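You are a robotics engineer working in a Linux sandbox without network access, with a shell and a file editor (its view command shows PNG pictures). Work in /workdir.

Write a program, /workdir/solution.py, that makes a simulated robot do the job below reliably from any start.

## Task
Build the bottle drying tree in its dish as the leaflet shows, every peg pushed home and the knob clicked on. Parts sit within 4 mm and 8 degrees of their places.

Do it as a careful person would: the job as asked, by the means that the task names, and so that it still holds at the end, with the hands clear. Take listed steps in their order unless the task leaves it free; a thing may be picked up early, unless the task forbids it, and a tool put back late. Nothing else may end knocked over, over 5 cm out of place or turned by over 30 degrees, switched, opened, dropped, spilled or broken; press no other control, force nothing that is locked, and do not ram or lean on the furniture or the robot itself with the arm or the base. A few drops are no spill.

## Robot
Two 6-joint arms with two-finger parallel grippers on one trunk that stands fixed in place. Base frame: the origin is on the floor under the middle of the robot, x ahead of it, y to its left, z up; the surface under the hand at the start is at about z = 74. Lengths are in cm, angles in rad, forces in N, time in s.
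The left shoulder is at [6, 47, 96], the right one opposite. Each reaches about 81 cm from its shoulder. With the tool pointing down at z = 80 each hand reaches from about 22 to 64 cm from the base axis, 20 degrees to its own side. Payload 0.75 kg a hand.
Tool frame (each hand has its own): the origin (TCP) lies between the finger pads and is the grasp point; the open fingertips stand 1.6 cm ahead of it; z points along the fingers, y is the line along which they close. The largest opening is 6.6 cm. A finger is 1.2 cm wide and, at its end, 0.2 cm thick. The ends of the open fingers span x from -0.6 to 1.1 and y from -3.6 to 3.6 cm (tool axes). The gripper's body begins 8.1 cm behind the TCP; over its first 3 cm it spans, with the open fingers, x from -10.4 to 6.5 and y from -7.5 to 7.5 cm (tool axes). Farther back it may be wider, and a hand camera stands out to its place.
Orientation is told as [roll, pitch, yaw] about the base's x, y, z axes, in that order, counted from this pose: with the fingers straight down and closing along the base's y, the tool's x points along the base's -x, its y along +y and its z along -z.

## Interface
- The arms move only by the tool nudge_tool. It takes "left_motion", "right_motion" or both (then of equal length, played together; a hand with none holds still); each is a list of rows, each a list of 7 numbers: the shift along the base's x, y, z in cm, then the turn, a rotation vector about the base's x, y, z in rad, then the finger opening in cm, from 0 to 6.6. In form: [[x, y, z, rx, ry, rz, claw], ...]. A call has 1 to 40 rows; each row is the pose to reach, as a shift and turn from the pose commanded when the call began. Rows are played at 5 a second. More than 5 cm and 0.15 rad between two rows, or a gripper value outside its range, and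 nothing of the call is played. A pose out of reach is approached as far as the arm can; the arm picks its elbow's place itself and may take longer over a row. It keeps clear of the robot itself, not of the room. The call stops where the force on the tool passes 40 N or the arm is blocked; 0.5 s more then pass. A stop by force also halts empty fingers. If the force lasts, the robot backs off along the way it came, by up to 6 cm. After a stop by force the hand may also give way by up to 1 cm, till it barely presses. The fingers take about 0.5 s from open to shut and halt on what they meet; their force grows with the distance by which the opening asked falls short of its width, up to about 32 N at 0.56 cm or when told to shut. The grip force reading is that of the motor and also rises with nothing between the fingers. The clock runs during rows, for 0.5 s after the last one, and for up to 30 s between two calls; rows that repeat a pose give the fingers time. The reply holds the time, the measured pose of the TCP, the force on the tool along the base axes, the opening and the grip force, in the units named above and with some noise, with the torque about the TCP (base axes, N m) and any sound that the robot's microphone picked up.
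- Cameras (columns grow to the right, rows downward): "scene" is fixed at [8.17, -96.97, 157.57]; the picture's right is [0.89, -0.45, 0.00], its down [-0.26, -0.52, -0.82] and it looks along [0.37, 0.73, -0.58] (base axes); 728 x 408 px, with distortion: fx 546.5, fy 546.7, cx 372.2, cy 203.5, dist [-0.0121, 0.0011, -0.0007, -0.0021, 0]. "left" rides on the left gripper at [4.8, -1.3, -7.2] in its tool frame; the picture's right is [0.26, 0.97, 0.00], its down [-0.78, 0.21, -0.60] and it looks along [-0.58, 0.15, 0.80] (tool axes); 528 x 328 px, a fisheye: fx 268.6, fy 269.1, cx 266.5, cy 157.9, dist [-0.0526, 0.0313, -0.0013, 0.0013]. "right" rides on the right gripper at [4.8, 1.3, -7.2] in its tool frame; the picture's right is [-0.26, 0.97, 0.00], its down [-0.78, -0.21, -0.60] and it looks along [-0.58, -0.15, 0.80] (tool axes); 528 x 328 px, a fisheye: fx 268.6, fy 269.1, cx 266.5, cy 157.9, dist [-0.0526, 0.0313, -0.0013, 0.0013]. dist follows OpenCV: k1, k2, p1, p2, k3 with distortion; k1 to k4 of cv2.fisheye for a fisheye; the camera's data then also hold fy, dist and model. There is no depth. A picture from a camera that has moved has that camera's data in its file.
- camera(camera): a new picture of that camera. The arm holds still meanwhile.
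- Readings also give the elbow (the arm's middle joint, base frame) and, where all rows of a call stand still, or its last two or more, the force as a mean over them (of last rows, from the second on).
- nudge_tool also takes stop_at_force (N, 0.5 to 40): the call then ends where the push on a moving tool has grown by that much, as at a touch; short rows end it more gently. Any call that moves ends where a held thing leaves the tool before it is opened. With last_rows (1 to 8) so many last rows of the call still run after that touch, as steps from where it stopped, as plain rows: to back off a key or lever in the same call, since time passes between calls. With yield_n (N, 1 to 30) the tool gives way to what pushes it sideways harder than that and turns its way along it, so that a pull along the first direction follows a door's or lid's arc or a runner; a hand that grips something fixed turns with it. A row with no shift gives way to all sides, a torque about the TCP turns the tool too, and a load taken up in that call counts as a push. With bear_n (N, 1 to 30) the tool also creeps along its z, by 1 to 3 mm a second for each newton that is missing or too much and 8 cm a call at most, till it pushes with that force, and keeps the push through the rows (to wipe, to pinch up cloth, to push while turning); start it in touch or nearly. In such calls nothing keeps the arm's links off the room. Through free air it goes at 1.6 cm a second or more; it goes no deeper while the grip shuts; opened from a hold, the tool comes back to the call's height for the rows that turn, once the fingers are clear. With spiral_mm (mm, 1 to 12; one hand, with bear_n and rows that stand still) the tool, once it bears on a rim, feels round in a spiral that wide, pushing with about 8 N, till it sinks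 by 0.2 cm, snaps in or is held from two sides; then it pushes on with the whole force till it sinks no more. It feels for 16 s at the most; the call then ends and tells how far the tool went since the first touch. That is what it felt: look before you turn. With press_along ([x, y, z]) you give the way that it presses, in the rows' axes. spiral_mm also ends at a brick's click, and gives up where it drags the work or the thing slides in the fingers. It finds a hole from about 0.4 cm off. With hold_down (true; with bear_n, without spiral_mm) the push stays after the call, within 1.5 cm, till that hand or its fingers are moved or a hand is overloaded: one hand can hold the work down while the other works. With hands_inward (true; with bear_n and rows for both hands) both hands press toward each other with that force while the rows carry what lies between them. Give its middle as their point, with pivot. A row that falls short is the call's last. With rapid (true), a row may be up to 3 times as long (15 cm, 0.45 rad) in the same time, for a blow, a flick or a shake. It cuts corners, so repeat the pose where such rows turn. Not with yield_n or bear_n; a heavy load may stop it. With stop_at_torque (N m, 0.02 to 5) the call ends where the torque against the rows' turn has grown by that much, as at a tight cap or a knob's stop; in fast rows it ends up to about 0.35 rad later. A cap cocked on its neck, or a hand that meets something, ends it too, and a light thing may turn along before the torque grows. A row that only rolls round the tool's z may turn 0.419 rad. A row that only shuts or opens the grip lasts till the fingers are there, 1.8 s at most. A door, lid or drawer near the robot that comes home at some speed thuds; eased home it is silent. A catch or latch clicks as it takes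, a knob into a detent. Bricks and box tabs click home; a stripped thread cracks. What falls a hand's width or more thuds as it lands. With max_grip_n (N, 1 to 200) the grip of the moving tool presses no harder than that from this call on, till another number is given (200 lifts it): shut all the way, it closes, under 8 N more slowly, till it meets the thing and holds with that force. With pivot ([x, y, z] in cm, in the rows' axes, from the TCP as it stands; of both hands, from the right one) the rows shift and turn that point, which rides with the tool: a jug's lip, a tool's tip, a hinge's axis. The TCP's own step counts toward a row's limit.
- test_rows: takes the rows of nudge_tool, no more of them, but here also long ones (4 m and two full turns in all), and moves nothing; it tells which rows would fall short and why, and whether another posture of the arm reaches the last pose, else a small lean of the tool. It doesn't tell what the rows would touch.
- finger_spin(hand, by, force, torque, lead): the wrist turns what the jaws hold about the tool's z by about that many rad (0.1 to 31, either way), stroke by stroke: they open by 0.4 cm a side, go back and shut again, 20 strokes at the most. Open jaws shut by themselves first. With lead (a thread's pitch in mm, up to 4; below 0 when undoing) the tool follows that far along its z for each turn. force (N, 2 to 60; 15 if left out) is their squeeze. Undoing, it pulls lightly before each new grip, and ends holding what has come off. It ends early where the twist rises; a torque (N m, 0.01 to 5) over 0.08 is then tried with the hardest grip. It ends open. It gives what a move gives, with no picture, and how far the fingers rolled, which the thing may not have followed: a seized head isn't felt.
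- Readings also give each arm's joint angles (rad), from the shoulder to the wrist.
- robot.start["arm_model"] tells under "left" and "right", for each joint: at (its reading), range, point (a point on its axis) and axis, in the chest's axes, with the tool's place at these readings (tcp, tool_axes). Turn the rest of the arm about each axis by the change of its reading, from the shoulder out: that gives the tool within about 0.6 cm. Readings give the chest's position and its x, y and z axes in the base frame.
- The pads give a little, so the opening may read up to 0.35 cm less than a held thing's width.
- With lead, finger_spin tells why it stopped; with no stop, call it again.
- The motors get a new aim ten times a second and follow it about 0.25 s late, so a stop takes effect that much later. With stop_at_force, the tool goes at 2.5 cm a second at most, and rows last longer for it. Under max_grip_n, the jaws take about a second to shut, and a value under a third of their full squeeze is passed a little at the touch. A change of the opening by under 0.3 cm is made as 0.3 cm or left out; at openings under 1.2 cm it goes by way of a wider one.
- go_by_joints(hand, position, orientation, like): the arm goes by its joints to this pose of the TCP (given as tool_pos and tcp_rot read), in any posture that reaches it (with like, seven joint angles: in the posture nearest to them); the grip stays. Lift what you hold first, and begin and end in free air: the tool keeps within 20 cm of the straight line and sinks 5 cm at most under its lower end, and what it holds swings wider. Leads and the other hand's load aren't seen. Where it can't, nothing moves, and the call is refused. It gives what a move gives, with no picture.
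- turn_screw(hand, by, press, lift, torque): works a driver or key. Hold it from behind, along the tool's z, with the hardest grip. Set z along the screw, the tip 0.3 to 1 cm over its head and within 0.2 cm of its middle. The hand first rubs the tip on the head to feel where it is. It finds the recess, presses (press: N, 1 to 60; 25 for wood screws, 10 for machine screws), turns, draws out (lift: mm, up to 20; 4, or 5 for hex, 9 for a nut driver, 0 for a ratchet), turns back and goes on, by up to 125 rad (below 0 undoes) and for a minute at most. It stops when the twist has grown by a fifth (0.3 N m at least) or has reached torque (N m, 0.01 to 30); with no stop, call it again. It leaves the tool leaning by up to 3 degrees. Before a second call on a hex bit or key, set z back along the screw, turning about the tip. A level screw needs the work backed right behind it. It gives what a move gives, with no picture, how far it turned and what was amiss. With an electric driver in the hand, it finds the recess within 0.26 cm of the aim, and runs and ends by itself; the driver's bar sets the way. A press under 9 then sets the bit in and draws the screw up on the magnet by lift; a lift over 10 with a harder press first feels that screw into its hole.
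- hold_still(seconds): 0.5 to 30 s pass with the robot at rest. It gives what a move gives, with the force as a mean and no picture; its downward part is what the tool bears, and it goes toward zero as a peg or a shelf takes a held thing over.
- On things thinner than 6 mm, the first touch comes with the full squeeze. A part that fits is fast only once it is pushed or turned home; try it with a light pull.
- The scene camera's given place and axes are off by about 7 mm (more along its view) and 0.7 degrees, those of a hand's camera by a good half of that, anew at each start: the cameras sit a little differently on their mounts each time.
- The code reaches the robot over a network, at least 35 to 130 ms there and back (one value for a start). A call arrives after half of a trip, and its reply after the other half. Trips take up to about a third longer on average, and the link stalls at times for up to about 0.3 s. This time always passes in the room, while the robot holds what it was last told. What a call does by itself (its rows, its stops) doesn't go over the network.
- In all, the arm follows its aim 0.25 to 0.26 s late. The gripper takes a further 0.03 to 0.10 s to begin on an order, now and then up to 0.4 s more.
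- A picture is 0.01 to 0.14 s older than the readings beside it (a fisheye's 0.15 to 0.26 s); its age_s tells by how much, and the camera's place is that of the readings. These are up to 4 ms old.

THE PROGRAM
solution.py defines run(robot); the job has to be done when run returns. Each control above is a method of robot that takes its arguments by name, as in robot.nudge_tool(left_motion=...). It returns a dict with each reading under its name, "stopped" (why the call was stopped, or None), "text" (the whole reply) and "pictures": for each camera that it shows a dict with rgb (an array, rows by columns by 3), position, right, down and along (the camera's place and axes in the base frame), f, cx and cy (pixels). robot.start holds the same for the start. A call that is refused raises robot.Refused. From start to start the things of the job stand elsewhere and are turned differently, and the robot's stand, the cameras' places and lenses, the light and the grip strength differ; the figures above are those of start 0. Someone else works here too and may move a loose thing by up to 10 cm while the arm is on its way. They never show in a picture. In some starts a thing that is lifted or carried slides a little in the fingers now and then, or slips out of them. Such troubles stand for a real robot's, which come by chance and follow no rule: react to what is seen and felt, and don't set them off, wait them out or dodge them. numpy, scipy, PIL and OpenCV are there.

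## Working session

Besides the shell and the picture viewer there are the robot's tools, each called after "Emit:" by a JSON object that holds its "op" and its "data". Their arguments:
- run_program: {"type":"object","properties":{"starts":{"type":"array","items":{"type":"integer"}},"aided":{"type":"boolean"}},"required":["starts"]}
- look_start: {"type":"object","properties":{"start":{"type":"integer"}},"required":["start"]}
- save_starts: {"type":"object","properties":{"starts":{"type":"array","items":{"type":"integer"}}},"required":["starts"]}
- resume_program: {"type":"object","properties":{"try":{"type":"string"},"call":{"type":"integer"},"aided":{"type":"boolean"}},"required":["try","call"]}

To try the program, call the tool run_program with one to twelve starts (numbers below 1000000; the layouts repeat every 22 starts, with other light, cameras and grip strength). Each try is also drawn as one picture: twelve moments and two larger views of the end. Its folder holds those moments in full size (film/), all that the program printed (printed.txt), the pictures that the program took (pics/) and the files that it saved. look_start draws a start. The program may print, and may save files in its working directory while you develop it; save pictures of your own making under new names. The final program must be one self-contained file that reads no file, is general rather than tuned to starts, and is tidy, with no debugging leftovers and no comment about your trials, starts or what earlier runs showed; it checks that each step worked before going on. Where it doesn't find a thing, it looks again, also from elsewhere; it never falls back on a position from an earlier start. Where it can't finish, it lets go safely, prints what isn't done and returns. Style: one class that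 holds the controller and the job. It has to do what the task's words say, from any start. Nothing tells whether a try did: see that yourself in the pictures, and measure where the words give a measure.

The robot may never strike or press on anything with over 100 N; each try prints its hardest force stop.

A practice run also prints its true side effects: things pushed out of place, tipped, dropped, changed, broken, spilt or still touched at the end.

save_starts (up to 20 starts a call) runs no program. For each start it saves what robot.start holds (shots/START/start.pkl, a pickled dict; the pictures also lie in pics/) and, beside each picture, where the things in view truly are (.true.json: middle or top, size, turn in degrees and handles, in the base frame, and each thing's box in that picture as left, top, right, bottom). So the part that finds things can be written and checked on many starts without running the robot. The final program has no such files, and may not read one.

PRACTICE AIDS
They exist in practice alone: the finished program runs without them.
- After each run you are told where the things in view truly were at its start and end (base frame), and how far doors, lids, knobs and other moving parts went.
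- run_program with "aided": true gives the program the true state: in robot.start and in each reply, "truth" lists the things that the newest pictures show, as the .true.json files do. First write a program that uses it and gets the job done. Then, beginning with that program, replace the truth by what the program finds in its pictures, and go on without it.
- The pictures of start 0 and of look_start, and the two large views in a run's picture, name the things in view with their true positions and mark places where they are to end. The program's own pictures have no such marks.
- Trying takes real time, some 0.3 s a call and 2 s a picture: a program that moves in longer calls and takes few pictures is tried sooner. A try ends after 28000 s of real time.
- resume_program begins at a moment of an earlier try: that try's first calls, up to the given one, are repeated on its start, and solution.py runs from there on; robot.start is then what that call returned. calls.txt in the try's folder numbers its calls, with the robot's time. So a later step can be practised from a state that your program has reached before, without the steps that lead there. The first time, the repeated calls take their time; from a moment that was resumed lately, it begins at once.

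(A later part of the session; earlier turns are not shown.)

```bash
cd /workdir && cat src/20_eyes.py
```

```text
    # ---------------------------------------------------------------- pictures

    @staticmethod
    def given_camera(picture):
        u, _, v = np.linalg.svd(np.column_stack([picture["right"], picture["down"], picture["along"]]))
        return pose(u @ v, picture["position"])

    @staticmethod
    def true_mount(arm):
        return nudged(arm.mount, arm.errors[12:18])

    def camera(self, view):
        return self.true_tool(view.arm, view.q) @ self.true_mount(view.arm)

    @staticmethod
    def pixels(view, points):
        """Where points in the camera's frame show in the fisheye picture."""
        lens, k = view.lens, view.lens["dist"]
        radius = np.hypot(points[..., 0], points[..., 1]) + 1e-9
        angle = np.arctan2(radius, points[..., 2])
        square = np.minimum(angle, 1.4) ** 2
        scale = angle * (1 + square * (k[0] + square * (k[1] + square * (k[2] + square * k[3])))) / radius
        return points[..., :2] * scale[..., None] * [lens["f"], lens["fy"]] + [lens["cx"], lens["cy"]]

    @staticmethod
    def sample(image, places):
        places = np.asarray(places, np.float32)
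        return cv2.remap(image, places, None, cv2.INTER_LINEAR, borderMode=cv2.BORDER_CONSTANT)

    def look(self, arm):
        picture = self.robot.camera(camera=arm.name)["pictures"][arm.name]
        return self.new_view(arm, picture, self.width(arm))

    def new_view(self, arm, picture, width):
        """A picture with its edge and colour maps."""
        q = self.solve(arm, self.given_camera(picture) @ inverse(arm.mount))
        if arm.seen_at is not None:
            keep = np.exp(-0.05 - abs(q - arm.seen_at) / 0.15)
            slots = np.arange(arm.slot + 6, arm.slot + 12)
            arm.errors[6:12] *= keep
            self.doubt[slots] *= keep[:, None]
            self.doubt[:, slots] *= keep
            self.doubt[slots, slots] += (1 - keep ** 2) * WOBBLE ** 2
        arm.seen_at = q
        image = cv2.GaussianBlur(picture["rgb"].astype(np.float32), (0, 0), 0.6)
        logs = np.log(image + 12)
        gx, gy = (cv2.Sobel(logs, -1, *order, scale=1 / 8) for order in ((1, 0), (0, 1)))
        xx, xy, yy = (gx * gx).sum(2), (gx * gy).sum(2), (gy * gy).sum(2)
        slant = cv2.GaussianBlur(np.dstack([xx - yy, 2 * xy]) / (xx + yy + 0.006)[..., None], (0, 0), 0.8)
        red, green, blue = np.moveaxis(logs, 2, 0)
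        colour = {"red": np.clip((red - 2 * green + blue - 0.15) / 0.25, 0, 1),
                  "teal": np.clip((green - red - 0.05) / 0.2, 0, 1), "cream": blue}
        light = cv2.GaussianBlur((picture["rgb"].astype(np.float32) / 255) ** GAMMA, (0, 0), 0.6)
        view = Record(arm=arm, q=q, lens=picture, width=width, image=image, light=light, slant=slant, colour=colour)
        view.clear = self.clear_of_fingers(view)
        return view

    @staticmethod
    def finger_lines(width):
        """Points on the three straight sides of each finger's outline, and their tangents."""
        points, tangents = [], []
        for side in (-1, 1):
            y = width / 2
            for a, b, count in (([-1.98, y + 0.485, -3.38], [-0.2, y, 1.62], 20),
                                ([-0.2, y, 1.62], [0.78, y, 1.62], 10),
                                ([0.78, y + 0.19, 1.62], [1.375, y + 1.505, -1.38], 20)):
                a, b = np.multiply(a, [1, side, 1]), np.multiply(b, [1, side, 1])
                points.append(a + np.linspace(0.1, 0.9, count)[:, None] * (b - a))
                tangents.append(np.tile(side * unit(b - a), (count, 1)))
        return np.vstack(points), np.vstack(tangents)

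    def clear_of_fingers(self, view, sides=(-1, 1)):
        clear = np.zeros(view.image.shape[:2], np.uint8)
        clear[3:-3, 3:-3] = 1
        tip = [(-0.2, 0, 1.62), (0.78, 0, 1.62), (0.78, 0.19, 1.62)]
        root = [(-1.98, 0.48, -3.4), (1.8, 0.48, -3.4), (1.65, 2.1, -2.7)]
        heel = [(-3.2, 0.8, -7), (2.2, 0.6, -7), (1.7, 3.6, -3), (-1.7, 4.2, -3.2), (2.2, 4.6, -5), (-2, 4.6, -7)]
        share = np.linspace(0, 1, 5)[:, None, None, None]
        for side in sides:
            for corners in (tip + root, root + heel):
                corners = (np.array(corners) + [0, view.width / 2, 0]) * [1, side, 1]
                points = (corners[:, None] * share + corners[None] * (1 - share)).reshape(-1, 3)
                outline = self.pixels(view, carry(inverse(self.true_mount(view.arm)), points))
                cv2.fillConvexPoly(clear, cv2.convexHull(np.round(outline).astype(np.int32)), 0)
        return cv2.erode(clear, np.ones((7, 7), np.uint8)).astype(np.float32)

    def normals(self, view, points, tangents):
        places = self.pixels(view, points)
        along = self.pixels(view, points + 0.02 * tangents) - places
        length = np.linalg.norm(along, axis=1) + 1e-9
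        return places, np.c_[-along[:, 1], along[:, 0]] / length[:, None], length / 0.02

    def nearest_edges(self, view, places, normals, reach):
        """For each place, the offset along its normal of the likeliest edge, and that edge's strength."""
        offsets = np.arange(-reach - 1, reach + 1.01, 0.5)
        lines = places[:, None] + normals[:, None] * offsets[:, None]
        along = np.c_[-normals[:, 1], normals[:, 0]][:, None]
        profile = sum(self.sample(view.light, lines + k * along) for k in (-1, 0, 1)) / 3
        profile *= 255 / GAMMA * (profile.mean(1, keepdims=True) + 0.002) ** (1 / GAMMA - 1)
        slope = np.linalg.norm(profile[:, 2:] - profile[:, :-2], axis=2)
        middle, offsets = slope[:, 1:-1], offsets[2:-2]
        merit = np.sqrt(middle) * (middle >= slope[:, 2:]) * (middle > slope[:, :-2]) * np.exp(-(offsets / reach) ** 2)
        best, rows = merit.argmax(1), np.arange(len(places))
        a, b, c = (slope[rows, best + k] for k in range(3))
        return offsets[best] + 0.25 * (a - c) / np.minimum(a - 2 * b + c, -1e-6), b * (merit.max(1) > 0)

    def align(self, view, outline, frame, spread, reaches, guess=np.zeros(6)):
        """Fits a model's edges to the picture.

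        outline(frame) gives the visible edge points and tangents in the model's own frame, frame is the
        model's expected pose in the camera's frame and spread the covariance of that. Returns the twist
        that fits, its information, and the share of points that lie on an edge.
        """
        twist, prior = np.array(guess, float), np.linalg.inv(spread)
        for reach in reaches:
            trial = nudged(frame, twist)
            points, tangents = outline(trial)
            if len(points) < 12:
                return None
            places, normals, _ = self.normals(view, carry(trial, points), tangents @ trial[:3, :3].T)
            offsets, strength = self.nearest_edges(view, places, normals, reach)
            targets = places + normals * offsets[:, None]
            for _ in range(3):
                trial = nudged(frame, twist)
                seen = carry(trial, points)
                places = self.pixels(view, seen)
                misses = ((targets - places) * normals).sum(1)
                slope = np.stack([((self.pixels(view, seen + 1e-3 * e) - places) * normals).sum(1) * 1e3
                                  for e in np.eye(3)], 1)
                slope = np.c_[np.cross(seen - trial[:3, 3], slope), slope]
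                weights = np.clip((strength - 3) / 12, 0, 1) / (1 + (3 * misses / reach) ** 2) / (0.4 * reach) ** 2
                information = slope.T @ (slope * weights[:, None])
                evidence = slope.T @ (weights * misses) + information @ twist
                twist = np.linalg.solve(information + prior, evidence)
        core = self.pixels(view, carry(trial, points * [0.6, 0.6, 1]))
        return Record(twist=twist, information=information, evidence=evidence, places=places, count=len(places),
                      redness=self.sample(view.colour["red"], core[None]).mean(),
                      share=np.mean((abs(misses) < 1.0) & (strength > 5)), surprise=twist @ prior @ twist)

    def absorb(self, slope, fit, noise):
        """Kalman update of the arms' errors and the parts' poses from one fit."""
        linked = self.doubt @ slope.T
        gain = linked @ np.linalg.inv(np.eye(6) + fit.information @ (slope @ linked + noise))
        change = gain @ fit.evidence
        self.doubt -= gain @ fit.information @ linked.T
        self.doubt = (self.doubt + self.doubt.T) / 2
        for arm in self.arms.values():
            arm.errors += change[arm.slot:arm.slot + 21]
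        for part in self.parts:
            part.frame = nudged(part.frame, change[part.slot:part.slot + 6])

    def find_fingers(self, view):
        """Learns from the outline of the open fingers how the camera sits on the hand; two views have to agree."""
        arm = view.arm
        points, tangents = self.finger_lines(view.width)
        frame = inverse(self.true_mount(arm))
        seen = carry(frame, points)
        _, normals, _ = self.normals(view, seen, tangents @ frame[:3, :3].T)
        axis = np.arange(-1.3, 1.31, 0.08)
        shifts = np.stack(np.meshgrid(axis, axis, axis[::2]), -1).reshape(-1, 3)
        places = self.pixels(view, seen + shifts[:, None])
        grey = np.log(view.image.sum(2) + 30)
        contrast = np.clip(self.sample(grey, places - 2.5 * normals) - self.sample(grey, places + 2.5 * normals),
                           -1.2, 1.2).sum(1)
        slope = np.zeros((6, len(self.doubt)))
        slope[:, arm.slot + 12:arm.slot + 18] = -both(frame[:3, :3]) @ lever(-self.true_mount(arm)[:3, 3])
        noise = np.diag(np.repeat([0.002, 0.03], 3) ** 2)
        fit = self.align(view, lambda _: (points, tangents), frame, slope @ self.doubt @ slope.T + noise,
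                         (5, 4, 3, 2, 2), np.r_[0, 0, 0, shifts[contrast.argmax()]])
        if fit.share < 0.88:
            return False
        arm.pads_seen.append(carry(nudged(frame, fit.twist), PAD))
        if not any(np.linalg.norm(pad - arm.pads_seen[-1]) < 0.12 for pad in arm.pads_seen[:-1]):
            return False
        self.absorb(slope, fit, noise)
        view.clear = self.clear_of_fingers(view)
        return True

    # ---------------------------------------------------------------- parts

    def forget(self, part, shift=3.0, yaw=1.0):
        """Drops all that ties a part's pose to earlier pictures; it stands upright on the board or beside it."""
        lean, height = {"peg": (0.02, 0.03), "dish": (0.003, 0.03)}.get(part.kind, (0.003, 0.6))
        own = slice(part.slot, part.slot + 6)
        self.doubt[own] = 0
        self.doubt[:, own] = 0
        self.doubt[own, own] = np.diag(np.square([lean, lean, 0.001, 0, 0, height]))
        self.loosen(part, shift, yaw)

    def loosen(self, part, shift, yaw):
        """Allows for a loose part having been moved; what is built on the dish goes along with it."""
        own = part.slot + np.arange(2, 5)
        self.doubt[own, own] += np.square([yaw * part.keyed, shift, shift])
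        if part is self.dish:
            for member in self.built:
                self.attach(member, member.parent, raised(member.seat, member.proud), PLAY[member.kind])

    def attach(self, part, parent, seat, play):
        """Ties a part's pose to that of another, but for some play about and along its own axes."""
        part.frame = parent.frame @ seat
        link, axes = lever(part.frame[:3, 3] - parent.frame[:3, 3]), both(part.frame[:3, :3])
        own, theirs = slice(part.slot, part.slot + 6), slice(parent.slot, parent.slot + 6)
        self.doubt[own] = link @ self.doubt[theirs]
        self.doubt[:, own] = self.doubt[:, theirs] @ link.T
        self.doubt[own, own] += axes @ np.diag(np.square(play)) @ axes.T

    @staticmethod
    def solids(part):
        return SHAPES[part.kind][:None if part.keyed else 1] + SHAPES["holder"] * part.rack

    def outliner(self, view, part, solids=None):
        """The function that gives the visible edges of a part's solids for a pose in the camera's frame."""
        to_camera, other = inverse(self.camera(view)), self.other(view.arm)
        blockers = [(blocker, to_camera @ self.place_of(blocker))
                    for blocker in self.those(None, "loose", "held", "built") if blocker is not part]
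        balls = placed(to_camera, self.arm_balls(other, self.joints(other), self.width(other)))

        def outline(frame):
            eye = inverse(frame)[:3, 3]
            step = np.clip(np.linalg.norm(eye - UP * BOUNDS[part.kind][0]) / 100, 0.1, 0.3)
            points, tangents = map(np.vstack, zip(*(edges(solid, eye, step) for solid in solids or self.solids(part))))
            seen = carry(frame, points)
            ranges = np.linalg.norm(seen, axis=1)[:, None]
            rays = seen / ranges
            places, _, stretch = self.normals(view, seen, tangents @ frame[:3, :3].T)
            shown = (self.sample(view.clear, places[None])[0] > 0.99) & (stretch * ranges[:, 0] > 60)
            ahead = rays @ balls[:, :3].T
            shown &= ~((ahead > 0) & (ahead < ranges)
                       & ((balls[:, :3] ** 2).sum(1) - ahead ** 2 < balls[:, 3] ** 2)).any(1)
            for blocker, place in [(part, frame)] + blockers:
                height, radius = BOUNDS[blocker.kind]
                middle = carry(place, UP * height)
                near = np.flatnonzero(shown & (np.linalg.norm(np.cross(rays, middle), axis=1) < radius))
                if len(near):
                    lengths = np.minimum(ranges[near], np.linalg.norm(middle) + radius) - SIGHT_STEPS
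                    sight = carry(inverse(place), rays[near, None] * lengths[..., None])
                    for solid in self.solids(blocker):
                        shown[near] &= ~contains(solid, sight).any(1)
            return points[shown], tangents[shown]

        return outline

    def sweep(self, view, outline, frame, spread, turns, scope=np.inf):
        """The twist, out of these turns with shifts across the picture, that fits best, and its merit."""
        distance = np.linalg.norm(frame[:3, 3])
        across = np.linalg.svd(frame[None, :3, 3])[2][1:]
        flat = across @ spread[3:, 3:] @ across.T + np.eye(2) * (distance / 270) ** 2
        limit = min(3.2 * np.sqrt(np.linalg.eigvalsh(flat)[1]), distance / 5, scope)
        axis = np.arange(0, limit, max(distance / 200, limit / 22))
        grid = np.stack(np.meshgrid(*[np.r_[-axis[:0:-1], axis]] * 2), -1).reshape(-1, 2)
        surprise = (grid @ np.linalg.inv(flat) * grid).sum(1)
        shifts, surprise = grid[surprise < 12] @ across, surprise[surprise < 12]
        slant, best = view.slant * view.clear[..., None], (np.zeros(6), -np.inf)
        for twist in turns:
            trial = nudged(frame, twist)
            points, tangents = outline(trial)
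            if len(points) < 12:
                continue
            seen = carry(trial, points)
            places, normals, _ = self.normals(view, seen, tangents @ trial[:3, :3].T)
            middle = seen.mean(0)
            moved = places + (self.pixels(view, middle + shifts) - self.pixels(view, middle))[:, None]
            wanted = np.c_[normals[:, 0] ** 2 - normals[:, 1] ** 2, 2 * normals[:, 0] * normals[:, 1]]
            merit = (self.sample(slant, moved) * wanted).sum(2).mean(1) - 0.004 * surprise
            if merit.max() > best[1]:
                best = (twist + np.r_[0, 0, 0, shifts[merit.argmax()]], merit.max())
        return best

    def sway(self, arm, q, point):
        """The matrix that tells how a point fixed to an arm's camera turns and shifts with the arm's errors."""
        tool = self.true_tool(arm, q)
        joints, eye = self.jacobian(arm, q + arm.errors[:6], point), (tool @ self.true_mount(arm))[:3, 3]
        slope = np.zeros((6, len(self.doubt)))
        slope[:, arm.slot:arm.slot + 21] = np.hstack([joints, joints, lever(point - eye) @ both(tool[:3, :3]),
                                                      np.eye(6)[:, 3:]])
        return slope

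    def fit_part(self, view, part, scope=np.inf):
        """Fits a part that stands, or that the other hand holds, near where it is expected.

        None if too little of it would show.
        """
        camera, place, other = self.camera(view), self.place_of(part), self.other(view.arm)
        frame, outline = inverse(camera) @ place, self.outliner(view, part)
        if len(outline(frame)[0]) < 30:
            return None
        noise = np.diag(np.repeat([0.004, 0.001 * np.linalg.norm(frame[:3, 3])], 3) ** 2)
        noise[3:, 3:] += (0.02 / BOUNDS[part.kind][1] + 0.015 * (part.kind == "peg")) ** 2 * np.outer(frame[:3, 3], frame[:3, 3])
        slope = -self.sway(view.arm, view.q, place[:3, 3])
        if part.state == "held":
            slope += self.sway(other, self.joints(other), place[:3, 3])
            noise += np.diag(np.repeat([0.03, 0.05], 3) ** 2)
        else:
            slope[:, part.slot:part.slot + 6] = np.eye(6)
        slope = both(camera[:3, :3].T) @ slope
        if part.kind != "hub" and (part is not self.dish or self.built):
            slope[:3] -= np.outer(frame[:3, 2], frame[:3, 2] @ slope[:3])
        spread = slope @ self.doubt @ slope.T + noise
        spins = fan(np.sqrt(frame[:3, 2] @ spread[:3, :3] @ frame[:3, 2]) * (part.kind == "hub"), 0.11)
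        guess, _ = self.sweep(view, outline, frame, spread, np.outer(spins, np.r_[frame[:3, 2], 0, 0, 0]), scope)
        fit = self.align(view, outline, frame, spread, (5, 3.5, 2.5, 2, 2), guess)
        if fit:
            fit.slope, fit.noise = slope, noise
            fit.share *= fit.redness < 0.55 or part.kind in ("dish", "hub")
            fit.share -= 0.1 * (len(spins) > 5 and part.state == "built")
        return fit

    def track(self, view, part):
        """Updates a part's pose, and the arm's calibration, from a picture. False if it doesn't show."""
        fit = self.fit_part(view, part)
        if not fit or fit.count < 30:
            return False
        if fit.share < 0.55 or fit.surprise > 40:
            part.misses += fit.count > 60 and fit.share < 0.45
            return False
        self.absorb(fit.slope, fit, fit.noise)
        part.misses = 0
        return True

    def track_load(self, view):
        """Fits the held part; between the pads it can only shift along them and turn about their normal."""
        load, to_camera = view.arm.load, inverse(self.true_mount(view.arm))
        slope = lever(load.taken[:3, 3] - carry(to_camera, PAD)) @ both(to_camera[:3, :3])
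        if load.part.kind == "peg":
            view = Record(**{**vars(view), "clear": self.clear_of_fingers(view, [np.sign(view.arm.mount[1, 3])])})
        outline = self.outliner(view, load.part)
        for slack in (0.1, 0.35, 0.9):
            spread = slope @ np.diag(np.square([0.015, slack / 5, 0.03, slack, 0.08, slack])) @ slope.T
            guess, _ = self.sweep(view, outline, load.taken, spread, np.outer(fan(slack / 5, 0.07), slope[:, 1]))
            fit = self.align(view, outline, load.taken, spread, (6, 4, 3, 2, 2), guess)
            if fit and fit.share > 0.6 and fit.surprise < 16:
                load.frame = nudged(load.taken, fit.twist)
                if slack > 0.1:
                    load.taken = load.frame
                return True
        return False

    def key_spin(self, view, frame, outline):
        """By how much a square, in a frame as the camera sees it, is spun about its axis; None if it doesn't show."""
        turns = np.outer(np.arange(-QUARTER / 2, QUARTER / 2, 0.03), np.r_[frame[:3, 2], 0, 0, 0])
        twist, merit = self.sweep(view, outline, frame, np.eye(6) * 0.03 ** 2, turns)
        return twist[:3] @ frame[:3, 2] if merit > 0.1 else None

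    def spot(self, view, kind):
        """Places on the board, best first, where the colours suggest an upright part of this kind."""
        colour, levels, gap = {
            "dish": ("red", [(1.0, 7.5), (1.0, 4.0)], 3.5), "hub": ("red", [(1.0, 1.2), (3.0, 1.2), (5.0, 1.2)], 3.5),
            "cup": ("teal", [(3.6, 2.2), (2.5, 1.0)], 1.6), "knob": ("cream", [(2.3, 0.9)], 1.3),
            "peg": ("cream", [(3.0, 0.2), (4.5, 0.2), (6.0, 0.2), (7.5, 0.2)], 1.1)}[kind]
        camera = self.camera(view)
        cell = 0.3 if colour == "cream" else 0.6
        ground = np.stack(np.meshgrid(np.arange(19, 72, cell), np.arange(-42, 42, cell) + camera[1, 3], [BOARD]), -1)[:, :, 0]
        away = (ground - camera[:3, 3]) * [1, 1, 0]
        away /= np.linalg.norm(away, axis=2, keepdims=True) + 1e-9
        aside = np.cross(UP, away)
        layers = np.dstack([view.colour[colour], view.clear])

        def at(height, radius, angle):
            points = ground + UP * height + radius * (np.cos(angle) * aside + np.sin(angle) * away)
            return np.moveaxis(self.sample(layers, self.pixels(view, carry(inverse(camera), points))), 2, 0)

        merit, shown, count = 0, 0, 0
        for height, radius in levels:
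            for angle in np.arange(0, 6.2, np.pi if kind == "peg" else np.pi / 4):
                inside, inside_clear = at(height, radius, angle)
                outside, outside_clear = at(height, levels[0][1] + gap, angle)
                weight = inside_clear * outside_clear
                merit, shown, count = merit + weight * np.clip(inside - outside, -1, 0.8), shown + weight, count + 1
        merit = (merit / np.maximum(shown, 0.7 * count)).astype(np.float32)
        size = 2 * int(2.0 / cell) + 1
        merit = cv2.GaussianBlur(merit, (0, 0), 0.8)
        peaks = (merit == cv2.dilate(merit, np.ones((size, size), np.uint8))) & (merit > 0.33)
        return ground[peaks][np.argsort(-merit[peaks])]
```

```bash
cd /workdir && cat src/30_hands.py
```

```text
    # ---------------------------------------------------------------- handling
    # A task is a record of an arm, a part and the hold on it, and of the part's parent and its seat on that.

    def lose(self, arm):
        """Notes that the held part is gone; unless it sits on the tree, it is somewhere under the hand."""
        part, arm.load = arm.load.part, None
        part.state = "built" if part in self.built else "missing"
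        if part.state == "missing":
            part.frame, part.sought = pose(place=[*self.tool(arm)[:2, 3], BOARD]), False

    def withdraw(self):
        """Brings the hands back into free air, the way they came."""
        arms = [arm for arm in self.arms.values() if arm.way_out is not None]
        for arm in arms:
            if not arm.load and arm.opening == 0:
                self.grip([arm], KIT["peg"].opening)
        goals = [(arm, arm.way_out) for arm in arms]
        for arm in arms:
            arm.way_out = None
        if goals:
            self.slide(goals)

    def take(self, tasks):
        """Grips each task's part, going by what the hand's camera sees on the way."""
        kit, arms = KIT[tasks[0].part.kind], [task.arm for task in tasks]

        def grasps(back):
            return [(task.arm, raised(task.part.frame @ task.hold, -back)) for task in tasks]

        for k, task in enumerate(tasks):
            task.arm.opening = kit.opening
            self.travel(*grasps(kit.retreat)[k])
            task.arm.way_out = self.tool(task.arm)
            self.expect([task.arm], [task.part])
        if any(sideways(goal[:3, 3] - self.tool(arm)[:3, 3], goal[:3, 2]) > 0.6 for arm, goal in grasps(kit.retreat)):
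            self.slide(grasps(kit.retreat))
        for arm, goal in grasps(kit.retreat):
            arm.way_out = goal
        self.slide(grasps(3.3))
        self.inch(grasps(2.6))
        for task in tasks:
            self.expect([task.arm], [task.part])
        self.inch(grasps(1.9))
        self.inch(grasps(1.2))
        self.shake([(arm, goal, NO_PUSH) for arm, goal in grasps(0)])
        self.grip(arms, 0)
        if any(self.width(arm) > kit.width + 0.15 for arm in arms):
            self.shake([(arm, self.tool(arm), NO_PUSH) for arm in arms])
        for task in tasks:
            if abs(self.width(task.arm) - kit.width) < 0.35:
                self.note_load(task)
            else:
                self.grip([task.arm], kit.opening)
        if not all(arm.load for arm in arms):
            raise Trouble(f"the fingers did not get the {tasks[0].part.kind}")

    def note_load(self, task):
        """Notes where a gripped part lies in the hand; the pads have centred it between them."""
        arm, part, meant = task.arm, task.part, inverse(task.hold)
        miss = twist_between(meant, inverse(self.tool(arm)) @ part.frame)
        frame = inverse(self.true_mount(arm)) @ nudged(meant, miss * [0, 1, 0, 1, 0, 1])
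        if part.state == "loose":
            arm.way_out = shifted(self.tool(arm), 3 * UP)
        if part.rack:
            holder = self.those("holder", "missing")[0]
            self.attach(holder, part, np.eye(4), np.zeros(6))
            holder.state = "loose"
        arm.load = Record(part=part, frame=frame, taken=frame)
        part.state, part.rack = "held", False

    def let_go(self, arms, state):
        for arm in arms:
            arm.way_out = raised(self.tool(arm), -KIT[arm.load.part.kind].retreat)
            opening, arm.load.part.state, arm.load = KIT[arm.load.part.kind].opening, state, None
        self.grip(arms, opening)
        self.withdraw()

    def put_down(self, arm, frame):
        """Stands the held part on the board, or a peg in the holder there."""
        part = arm.load.part

        def goal(height):
            return raised(frame, height) @ inverse(self.in_hand(arm))

        self.travel(arm, goal(5))
        self.watch(arm)
        if not self.vacant(part.kind, frame[:3, 3], 0):
            raise Trouble("the place is taken")
        arm.way_out = goal(5)
        self.slide([(arm, goal(3.6))])
        for height in (3.0, 2.5, 2.0):
            self.inch([(arm, goal(height))])
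        for height in (1.2, 0.5, -0.1):
            self.shake([(arm, goal(height), NO_PUSH)])
        if self.place_of(part)[2, 3] > BOARD + 0.7:
            raise Trouble(f"the {part.kind} does not go down")
        for holder in self.those("holder", "loose"):
            if np.linalg.norm(holder.frame[:3, 3] - frame[:3, 3]) < 1:
                holder.state, part.rack = "missing", True
        part.frame, part.keyed = frame, part.kind == "hub"
        self.forget(part, 0.3, 0.05)
        self.let_go([arm], "loose")

    def off_seat(self, task):
        """Where a task's part is, in the axes of its seat."""
        return (inverse(task.parent.frame @ task.seat) @ self.place_of(task.part))[:3, 3]

    def over_seat(self, task, height):
        """The tool's pose that has the held part at a height over its seat, as far aside as the task is feeling."""
        return task.parent.frame @ task.seat @ pose(place=[*task.aside, height]) @ inverse(self.in_hand(task.arm))

    def sight(self, task):
        self.expect(task.eyes, [task.parent] if task.part.kind == "peg" else self.built[::-1] + [self.dish])

    def post_lookout(self, task):
        """Has the other hand watch a task's seat from the side, if it can get there."""
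        arm, kit, seated = task.arm, KIT[task.part.kind], self.over_seat(task, 0)
        busy = [self.arm_balls(arm, self.joints_for(arm, tool), kit.opening, True) + [0, 0, 0, 1.5]
                for tool in (seated, raised(seated, -kit.retreat), self.over_seat(task, kit.way + 4))]
        if self.inspect(self.other(arm), carry(task.parent.frame @ task.seat, 2 * UP), 0.0, 0.7, 12, busy):
            task.eyes = [arm, self.other(arm)]

    def line_up(self, tasks):
        """Brings parts down to their seats in small steps, looking at both on the way."""
        way = KIT[tasks[0].part.kind].way

        def goals(gap):
            return [(task.arm, self.over_seat(task, way + gap)) for task in tasks]

        arriving = [task for task in tasks if task.arm.way_out is None]
        for task in arriving:
            self.travel(task.arm, self.over_seat(task, way + 4))
            task.arm.way_out = self.over_seat(task, way + 4)
            if task.part.kind != "peg":
                self.watch(task.arm)
                self.post_lookout(task)
            self.sight(task)
        if arriving:
            self.slide(goals(2.3))
            self.inch(goals(1.7))
        for _ in range(3):
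            before = goals(1.2)
            self.inch(before)
            for task in tasks:
                self.sight(task)
            if all(np.linalg.norm(old[:3, 3] - new[:3, 3]) < 0.4 for (_, old), (_, new) in zip(before, goals(1.2))):
                break
            self.slide(goals(1.8))
        self.inch(goals(0.75))
        self.inch(goals(0.35))
        self.shake([(arm, goal, NO_PUSH) for arm, goal in goals(-0.2)])

    def depth(self, task):
        """How far a task's part has gone onto its seat; not at all if it is beside it."""
        x, y, height = self.off_seat(task)
        return (KIT[task.part.kind].way - height) * (np.hypot(x, y) < 0.8)

    def press(self, tasks, trial):
        """Pushes parts ever harder till they go no further. False if one has not entered under the trial push."""
        kind, self.clicked = tasks[0].part.kind, False
        kit, pushes, stalls = KIT[kind], list(KIT[kind].pushes), 0
        while pushes:
            before = np.array([self.depth(task) for task in tasks])
            self.shake([(task.arm, self.over_seat(task, max(kit.way - depth - 0.45, -0.7)),
                         -pushes[0] * (task.parent.frame @ task.seat)[:3, 2]) for task, depth in zip(tasks, before)])
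            depths = np.array([self.depth(task) for task in tasks])
            if depths.min() < ENTERED and (pushes[0] >= min(trial, pushes[-1]) or not depths.all()):
                return False
            gain = (np.minimum(depths, kit.way) - before).max()
            stalls = (stalls + 1) * (gain < 0.1)
            if kind == "knob" and (self.clicked or depths.min() > kit.way + 0.5):
                break
            if kind == "peg" and stalls >= 3 and depths.min() > kit.way - HOME:
                break
            if gain < 0.25:
                pushes.pop(0)
        return True

    def ease(self, tasks):
        """Ends the push on parts and looks where they are now."""
        self.relax([task.arm for task in tasks])
        self.loosen(self.dish, 0.1, 0.02)
        for task in tasks:
            for arm in task.eyes:
                self.watch(arm)

    def assemble(self, tasks):
        """Puts parts on their seats at the same time; one that sits there already is gripped and pushed again."""
        outside = [task for task in tasks if task.part.state == "held"]
        sitting = [task for task in tasks if task not in outside]
        for task in tasks:
            task.part.parent, task.part.seat = task.parent, task.seat
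        self.loosen(self.dish, 0.1, 0.02)
        try:
            for aside, trial in FEELERS:
                for task in outside:
                    task.aside = aside
                if outside:
                    self.line_up(outside)
                if sitting:
                    self.take(sitting)
                sitting, pressed = [], self.press(tasks, trial)
                outside = [task for task in tasks if self.depth(task) < ENTERED]
                if pressed:
                    self.ease(tasks)
                    outside = [task for task in tasks if self.depth(task) < FIRM]
                else:
                    self.relax([task.arm for task in tasks])
                if not outside:
                    break
                self.slide([(task.arm, shifted(self.tool(task.arm), 1.7 * (task.parent.frame @ task.seat)[:3, 2]))
                            for task in outside], 0.5)
                self.loosen(self.dish, 0.1, 0.02)
            else:
                tasks[0].part.keyed = tasks[0].part.kind == "hub"
                self.loosen(self.dish, 0.3, 0.3)
                raise Trouble(f"a {tasks[0].part.kind} does not go onto its seat")
        except Trouble:
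            entered = [task for task in tasks if task.arm.load and self.depth(task) > ENTERED]
            if entered:
                self.ease(entered)
            raise
        finally:
            self.leave([task for task in tasks if task.arm.load and self.depth(task) > FIRM])

    def leave(self, tasks):
        """Lets go of parts on their seats and checks how they sit."""
        if not tasks:
            return
        for task in tasks:
            task.part.proud = max(self.off_seat(task)[2], 0)
            task.part.pressings += 1
            self.built += [task.part] * (task.part not in self.built)
        self.loosen(self.dish, 0.2, 0.03)
        self.let_go([task.arm for task in tasks], "built")
        self.check_seats([arm for task in tasks for arm in task.eyes], [task.part for task in tasks])

    def check_seats(self, arms, parts):
        """Measures by how much built parts stand proud of their seats; one that doesn't show there is missing."""
        for swing in (None, 0.0, 0.7, -0.7):
            for part in parts:
                self.attach(part, part.parent, raised(part.seat, part.proud),
                            np.add(PLAY[part.kind], [0.02, 0.02, 0, 0, 0, 0.4]))
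            target = carry(parts[0].frame, 3 * UP)
            views = ([self.watch(arm) for arm in arms] if swing is None
                     else [self.inspect(self.nearest_arm(target), target, swing, 0.6, 10)])
            for part in [part for part in parts if any(view and part in view.found for view in views)]:
                proud = (inverse(part.parent.frame @ part.seat) @ part.frame)[2, 3]
                part.proud = proud * (proud > HOME)
                parts.remove(part)
            if not parts:
                return
            self.loosen(self.dish, 0.5, 0.1)
        for part in parts:
            self.built.remove(part)
            part.state, part.sought = "missing", False
        raise Trouble(f"a {parts[0].kind} did not stay on its seat")

    def turned(self):
        """By how much the dish has been turned since the first hub went on."""
        return wrapped(heading(self.dish.frame) - heading(self.site))

    def move_tree(self, task, legs):
        """Takes the tree along the board through lists of motions, gripping the top post and lifting its hub a hair."""
        arm, hub = task.arm, task.part
        self.take([task])
        start, before = shifted(self.tool(arm), 0.15 * UP), self.place_of(hub)
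        try:
            for motions in legs:
                self.through({arm.name: self.leading(arm, [motion @ start for motion in motions])})
            end = legs[-1][-1] @ start
            self.shake([(arm, shifted(end, (start[2, 3] - end[2, 3]) * UP), NO_PUSH)])
        finally:
            after = self.place_of(hub)
            angle = heading(after @ inverse(before))
            self.dish.frame = shifted(spun(self.dish.frame, angle), (after - before)[:3, 3] * [1, 1, 0])
            self.loosen(self.dish, 0.5, 0.2)
            if arm.load:
                self.let_go([arm], "built")
        self.expect([arm], [hub])

    def turn_tree(self, hub, angle):
        """Turns the tree as far towards an angle as one stroke goes, and takes back what the dish has strayed.

        The hand rises once the twist binds the posts in their holes, which takes weight off the dish. Dying swings
        at the end centre each hub in its play.
        """
        tiers, step = len(self.those("hub", "built")), KEY_PLAY * np.sign(angle)
        steps, stray = round(angle / step), (self.dish.frame - self.site)[:3, 3]
        back = -stray / max(np.linalg.norm(stray), 1) * (np.linalg.norm(stray) < 4) * [1, 1, 0]
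        motions = [shifted(swing_about(self.dish.frame, k * step), back * min(k / 6, 1))
                   for k in range(steps + tiers + 1)]
        task, count = self.plan_stroke(hub, motions, 3)
        stroke = [shifted(motions[k], UP * np.interp(k - tiers, (0, 4, 20), RISE)) for k in range(count)]
        stops = [max(steps + (tiers - k) * (-1) ** k, 0) for k in range(tiers + 1) if count == len(motions)]
        swings = [[motions[round(k)] for k in np.linspace(a, b, abs(b - a) + 1)] for a, b in zip(stops, stops[1:])]
        self.move_tree(task, [stroke] + swings)

    def draw_near(self, hub):
        """Slides the dish a little towards the robot if the arms would have to stretch too far."""
        shift = self.plan_shift()
        self.site = shifted(self.dish.frame, shift)
        if shift.any():
            motions = [pose(place=shift * share) for share in np.linspace(0, 1, 12)]
            self.move_tree(self.plan_stroke(hub, motions, len(motions))[0], [motions])
```

```bash
cd /workdir && cat src/35_plans.py src/40_job.py src/zz_run.py
```

```text
    # ---------------------------------------------------------------- planning

    def holds(self, arm, parts):
        """For each lean the handiest way to grip one of these parts, as a task without a seat."""
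        if arm.load:
            return [Record(arm=arm, part=part, hold=inverse(self.in_hand(arm)), cost=0.0)
                    for part in parts if part is arm.load.part]
        best = {}
        for part in parts:
            kit, obstacles = KIT[part.kind], self.obstacles([part])
            count = {"loose": 4 if part.kind == "hub" else 16, "built": 1}.get(part.state, 0)
            for lean, k in product(kit.leans, range(count)):
                hold = pose(about_z(2 * np.pi * k / count)) @ hold_on(part.kind, lean)
                tool, cost = part.frame @ hold, 0.6 * lean
                if part.state == "loose":
                    cost += self.effort(arm, [tool, raised(tool, -kit.retreat), shifted(tool, 3 * UP), shifted(tool, 9 * UP)],
                                        kit.opening, obstacles)
                if cost < (best[lean].cost if lean in best else np.inf):
                    best[lean] = Record(arm=arm, part=part, hold=hold, cost=cost)
        return list(best.values())

    def placings(self, holds, parent, seat, motion=STILL):
        """The tasks, best first, that bring a part in one of these holds to a seat on the tree after a motion of it."""
        tasks = []
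        for task in holds:
            part, kit = task.part, KIT[task.part.kind]
            obstacles = self.obstacles([part] + [parent] * (part.kind == "knob"), motion)
            count = 4 if part.keyed else 16
            angles, costs = 2 * np.pi * np.arange(count) / count, np.zeros(count)
            if part.kind == "peg":
                angles, costs = np.pi + PEG_SPINS - np.arctan2(-task.hold[0, 1], task.hold[1, 1]), 0.3 * abs(PEG_SPINS)
            targets = [motion @ parent.frame @ spun(seat, angle) for angle in angles]
            costs += [self.effort(task.arm, [target @ task.hold, raised(target @ task.hold, -kit.retreat),
                                             raised(target, kit.way + 4) @ task.hold], kit.opening, obstacles)
                      for target in targets]
            if part.kind == "cup" and not part.keyed:
                costs += min(costs.reshape(4, 4).min(0).max(), 6)
            tasks += [Record(**{**vars(task), "cost": task.cost + cost}, parent=parent, seat=spun(seat, angle),
                             tool=target @ task.hold, aside=(0, 0), eyes=[task.arm])
                      for angle, target, cost in zip(angles, targets, costs) if cost < np.inf]
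        return sorted(tasks, key=lambda task: task.cost)

    def plan_part(self, part, parent):
        """The best task that puts a part on the top of the tree, or None."""
        height = {"dish": DISH_SEAT, "hub": HUB_SEAT, "cup": CUP_SEAT}[parent.kind]
        seat = pose(about_z(QUARTER / 2 * (parent.kind == "hub")), height * UP)
        holds = [task for arm in self.arms.values() for task in self.holds(arm, [part])]
        return next(iter(self.placings(holds, parent, seat)), None)

    def plan_pair(self, hub):
        """The tasks for the next two opposite pegs of a hub, and by how much the tree has to turn for them."""
        pegs = {round(np.arctan2(peg.seat[1, 3], peg.seat[0, 3]) / QUARTER) % 4: peg
                for peg in self.built if peg.parent is hub and peg.kind == "peg"}
        undone = [k for k in range(4) if not all(j in pegs and self.finished(pegs[j]) for j in (k, (k + 2) % 4))]
        begun = [k for k in undone if k in pegs or (k + 2) % 4 in pegs]
        spare = {arm.name: self.holds(arm, self.those("peg", "loose", "held")) for arm in self.arms.values()}
        choices = []
        for k in begun or undone:
            facing = heading(hub.frame) + k * QUARTER
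            choices += [(0.0, 0.0, k)] * bool(np.sin(facing) > 0.6)
            choices += [(1 + 0.2 * abs(spin) + 0.3 * abs(self.turned() + spin), spin, k)
                        for spin in wrapped(PAIR_HEADINGS - facing) if 0.1 < abs(spin) < 2.2]
        best = (np.inf, None, 0.0)
        for cost, spin, k in sorted(choices):
            if cost >= best[0]:
                break
            sides = [self.placings(self.holds(arm, [pegs[j]]) if j in pegs else spare[arm.name], hub,
                                   raised(socket_frame(j), -SOCKET_DEPTH), swing_about(self.dish.frame, spin))[:8]
                     for arm, j in zip(self.arms.values(), (k, (k + 2) % 4))]
            for task in sides[0] + sides[1]:
                task.balls = self.arm_balls(task.arm, self.joints_for(task.arm, task.tool), KIT["peg"].opening)
            for pair in product(*sides):
                gap = gap_between(pair[0].balls, pair[1].balls)
                total = cost + pair[0].cost + pair[1].cost + max(3 - gap, 0)
                if gap > 1.2 and total < best[0] and pair[0].part is not pair[1].part:
                    best = (total, list(pair), spin)
        return best[1:]

    def plan_stroke(self, hub, motions, least):
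        """The task with which an arm grips the top post to take the tree through these motions, and how many of
        them it manages; it has to manage the least."""
        kit, best = KIT["hub"], (np.inf, None, 0)
        obstacles = [self.obstacles([hub], motion) for motion in motions]
        for arm, lean, k in product(self.arms.values(), kit.leans + (0.9,), range(4)):
            hold, worst = pose(about_z(k * QUARTER), 0.1 * UP) @ hold_on("hub", lean), 0.0
            for count, motion in () if arm.load else enumerate(motions, 1):
                tool = motion @ hub.frame @ hold
                worst = max(worst, self.effort(arm, [tool, raised(tool, -kit.retreat)], kit.opening, obstacles[count - 1]))
                if worst == np.inf:
                    break
                cost = worst + lean + 2.5 * (count < len(motions)) + 0.15 * (len(motions) - count)
                if count >= least and cost < best[0]:
                    best = (cost, Record(arm=arm, part=hub, hold=hold), count)
        if best[1] is None:
            raise Trouble("the tree cannot be moved")
        return best[1:]

    def plan_shift(self):
        """A short free shift of the dish after which both arms reach well round the tree; zero if they do now."""
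        middle = self.dish.frame[:3, 3]

        def stretch(shift):
            reaches = np.array([np.linalg.norm((middle + shift - arm.shoulder)[:2]) for arm in self.arms.values()])
            return max(reaches.min() - 60, 0) + max(reaches.max() - 68, 0) + 0.3 * np.linalg.norm(shift)

        shifts = [length * about_z(angle)[:, 0] for length in (2.5, 3.2, 3.8) for angle in np.arange(1.9, 4.5, 0.2)]
        free = [shift for shift in shifts
                if all(self.vacant("dish", middle + shift * share, 1.5, self.dish) for share in (0.5, 1))]
        return min([np.zeros(3)] + free, key=stretch)

    def plan_stand(self, task, suits):
        """A free place, nearest first, on which a part in this hold can be stood and which suits, or None."""
        arm, part, kit = task.arm, task.part, KIT[task.part.kind]
        obstacles, middle = self.obstacles([part]), self.dish.frame[:3, 3]
        if part.kind == "peg":
            places = [holder.frame[:3, 3] for holder in self.those("holder", "loose")]
        else:
            places = [np.array([x, middle[1] + y, BOARD]) for y in range(-22, 23, 4)
                      for x in np.arange(max(self.leaflet_foot() - 29, 24), self.leaflet_foot() - 6, 4)]
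        for place in sorted(places, key=lambda place: np.linalg.norm(place - self.parking(arm)[:3, 3] * [1.3, 0.3, 1])):
            if not self.vacant(part.kind, place, 2.5, part):
                continue
            frames = [pose(about_z(k * QUARTER / 4), place) for k in range(16)]
            costs = [self.effort(arm, [frame @ task.hold, raised(frame @ task.hold, -kit.retreat),
                                       raised(frame, 5) @ task.hold], kit.opening, obstacles) for frame in frames]
            if min(costs) < 3 and suits(frames[np.argmin(costs)]):
                return frames[np.argmin(costs)]
        return None

    # ---------------------------------------------------------------- the job

    def set_aside(self, arm):
        """Frees a hand."""
        frame = self.plan_stand(self.holds(arm, [arm.load.part])[0], lambda frame: True)
        if frame is None:
            raise Trouble(f"there is no place for the {arm.load.part.kind}")
        self.put_down(arm, frame)

    def relay(self, part, parent):
        """Moves a part that cannot be brought to the tree in one hold to a place from which it can."""
        def suits(frame):
            before, part.frame = part.frame, frame
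            task, part.frame = self.plan_part(part, parent), before
            return task is not None

        holds = [task for arm in self.arms.values() for task in self.holds(arm, [part])]
        for task in sorted(holds, key=lambda task: task.cost)[:4]:
            frame = self.plan_stand(task, suits)
            if frame is not None:
                self.take([task])
                self.withdraw()
                self.put_down(task.arm, frame)
                return True
        return False

    def need(self, kind):
        """Raises the trouble that there is no part of a kind to go on with, and has missing ones sought again."""
        missing = self.those(kind, "missing", "glimpsed")
        for part in missing:
            part.sought = False
        raise Trouble(f"a {kind} is not to be found" if missing else f"no {kind} can be brought to its seat")

    def add_part(self, parts, kind, parent):
        """One move towards having one of these parts on the top of the tree; the most awkward hub goes first."""
        parts = [part for part in parts if part.state == "held"] or parts
        tasks = [task for task in (self.plan_part(part, parent) for part in parts) if task]
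        if not tasks:
            laden = [arm for arm in self.arms.values() if arm.load]
            if laden:
                self.set_aside(laden[0])
            elif not any(self.relay(part, parent) for part in parts if part.state == "loose"):
                self.need(kind)
            return
        task = max(tasks, key=lambda task: task.cost)
        if task.part.state == "loose":
            self.take([task])
        elif kind == "cup" and not task.part.keyed:
            self.key_cup(task.arm)
        else:
            self.assemble([task])

    def add_pegs(self, hub):
        """One move towards the next two pegs. They go in together, so that their pushes do not tip the tree."""
        tasks, spin = self.plan_pair(hub)
        laden = [arm for arm in self.arms.values() if arm.load]
        if tasks is None and not laden:
            self.need("peg")
        elif tasks is None or spin and len(laden) == 2:
            self.set_aside(laden[0])
        elif spin:
            self.turn_tree(hub, spin)
        elif any(task.part.state == "loose" for task in tasks):
            self.take([task for task in tasks if task.part.state == "loose"])
        else:
            self.assemble(tasks)

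    def home(self, part):
        return self.clicked if part.kind == "knob" else not part.proud

    def finished(self, part):
        """Whether a built part is home, or more pressing would not help."""
        return self.home(part) or part.pressings >= 3

    def undone(self, done):
        """What the leaflet still asks for."""
        home = [part.kind for part in self.built if done(part)]
        return {kind: KIT[kind].count - home.count(kind) for kind in ("hub", "peg", "cup", "knob")
                if home.count(kind) < KIT[kind].count}

    def step(self):
        """Does the next thing that the state of the job calls for."""
        self.withdraw()
        for arm in self.arms.values():
            if not arm.calibrated:
                self.calibrate(arm)
        if self.dish.state != "loose" or not all(part.sought for part in self.unfound()):
            self.search()
        stack = [self.dish] + [part for part in self.built if part.kind != "peg"]
        top = stack[-1]
        pegs = [part for part in self.built if part.kind == "peg" and part.parent is top and self.finished(part)]
        if self.dish.state != "loose":
            self.need("dish")
        elif not self.dish.keyed:
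            self.key_dish()
        elif not self.finished(top):
            self.add_part([top], top.kind, top.parent)
        elif top.kind == "hub" and self.site is None:
            self.draw_near(top)
        elif top.kind == "hub" and len(pegs) < 4:
            self.add_pegs(top)
        elif STACK[len(stack)] == "cup" and abs(self.turned()) > 0.35:
            self.turn_tree(top, -self.turned())
        else:
            self.add_part(self.those(STACK[len(stack)], "loose", "held"), STACK[len(stack)], top)

    def attempt(self, action, *arguments):
        try:
            action(*arguments)
        except (Trouble, self.robot.Refused) as trouble:
            print("Setback:", trouble)

    def clear_hands(self):
        self.attempt(self.withdraw)
        for arm in self.arms.values():
            for _ in range(3):
                if arm.load:
                    self.attempt(self.set_aside, arm)
                    self.attempt(self.withdraw)
            self.attempt(self.travel, arm, self.parking(arm))

    def build(self):
        """Works until the tree is finished, or until many moves in a row have brought it no further."""
        least, idle = np.inf, 0
        while self.undone(self.finished) and idle < 16:
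            self.attempt(self.step)
            left = sum(self.undone(self.finished).values())
            least, idle = min(least, left), (idle + 1) * (left >= least)
        self.clear_hands()
        left = ", ".join(f"{count} x {kind}" for kind, count in self.undone(self.home).items())
        print(f"Not in place: {left}." if left else "The drying tree is built.")


def run(robot):
    builder = TreeBuilder(robot)
    builder.wake()
    builder.build()
```

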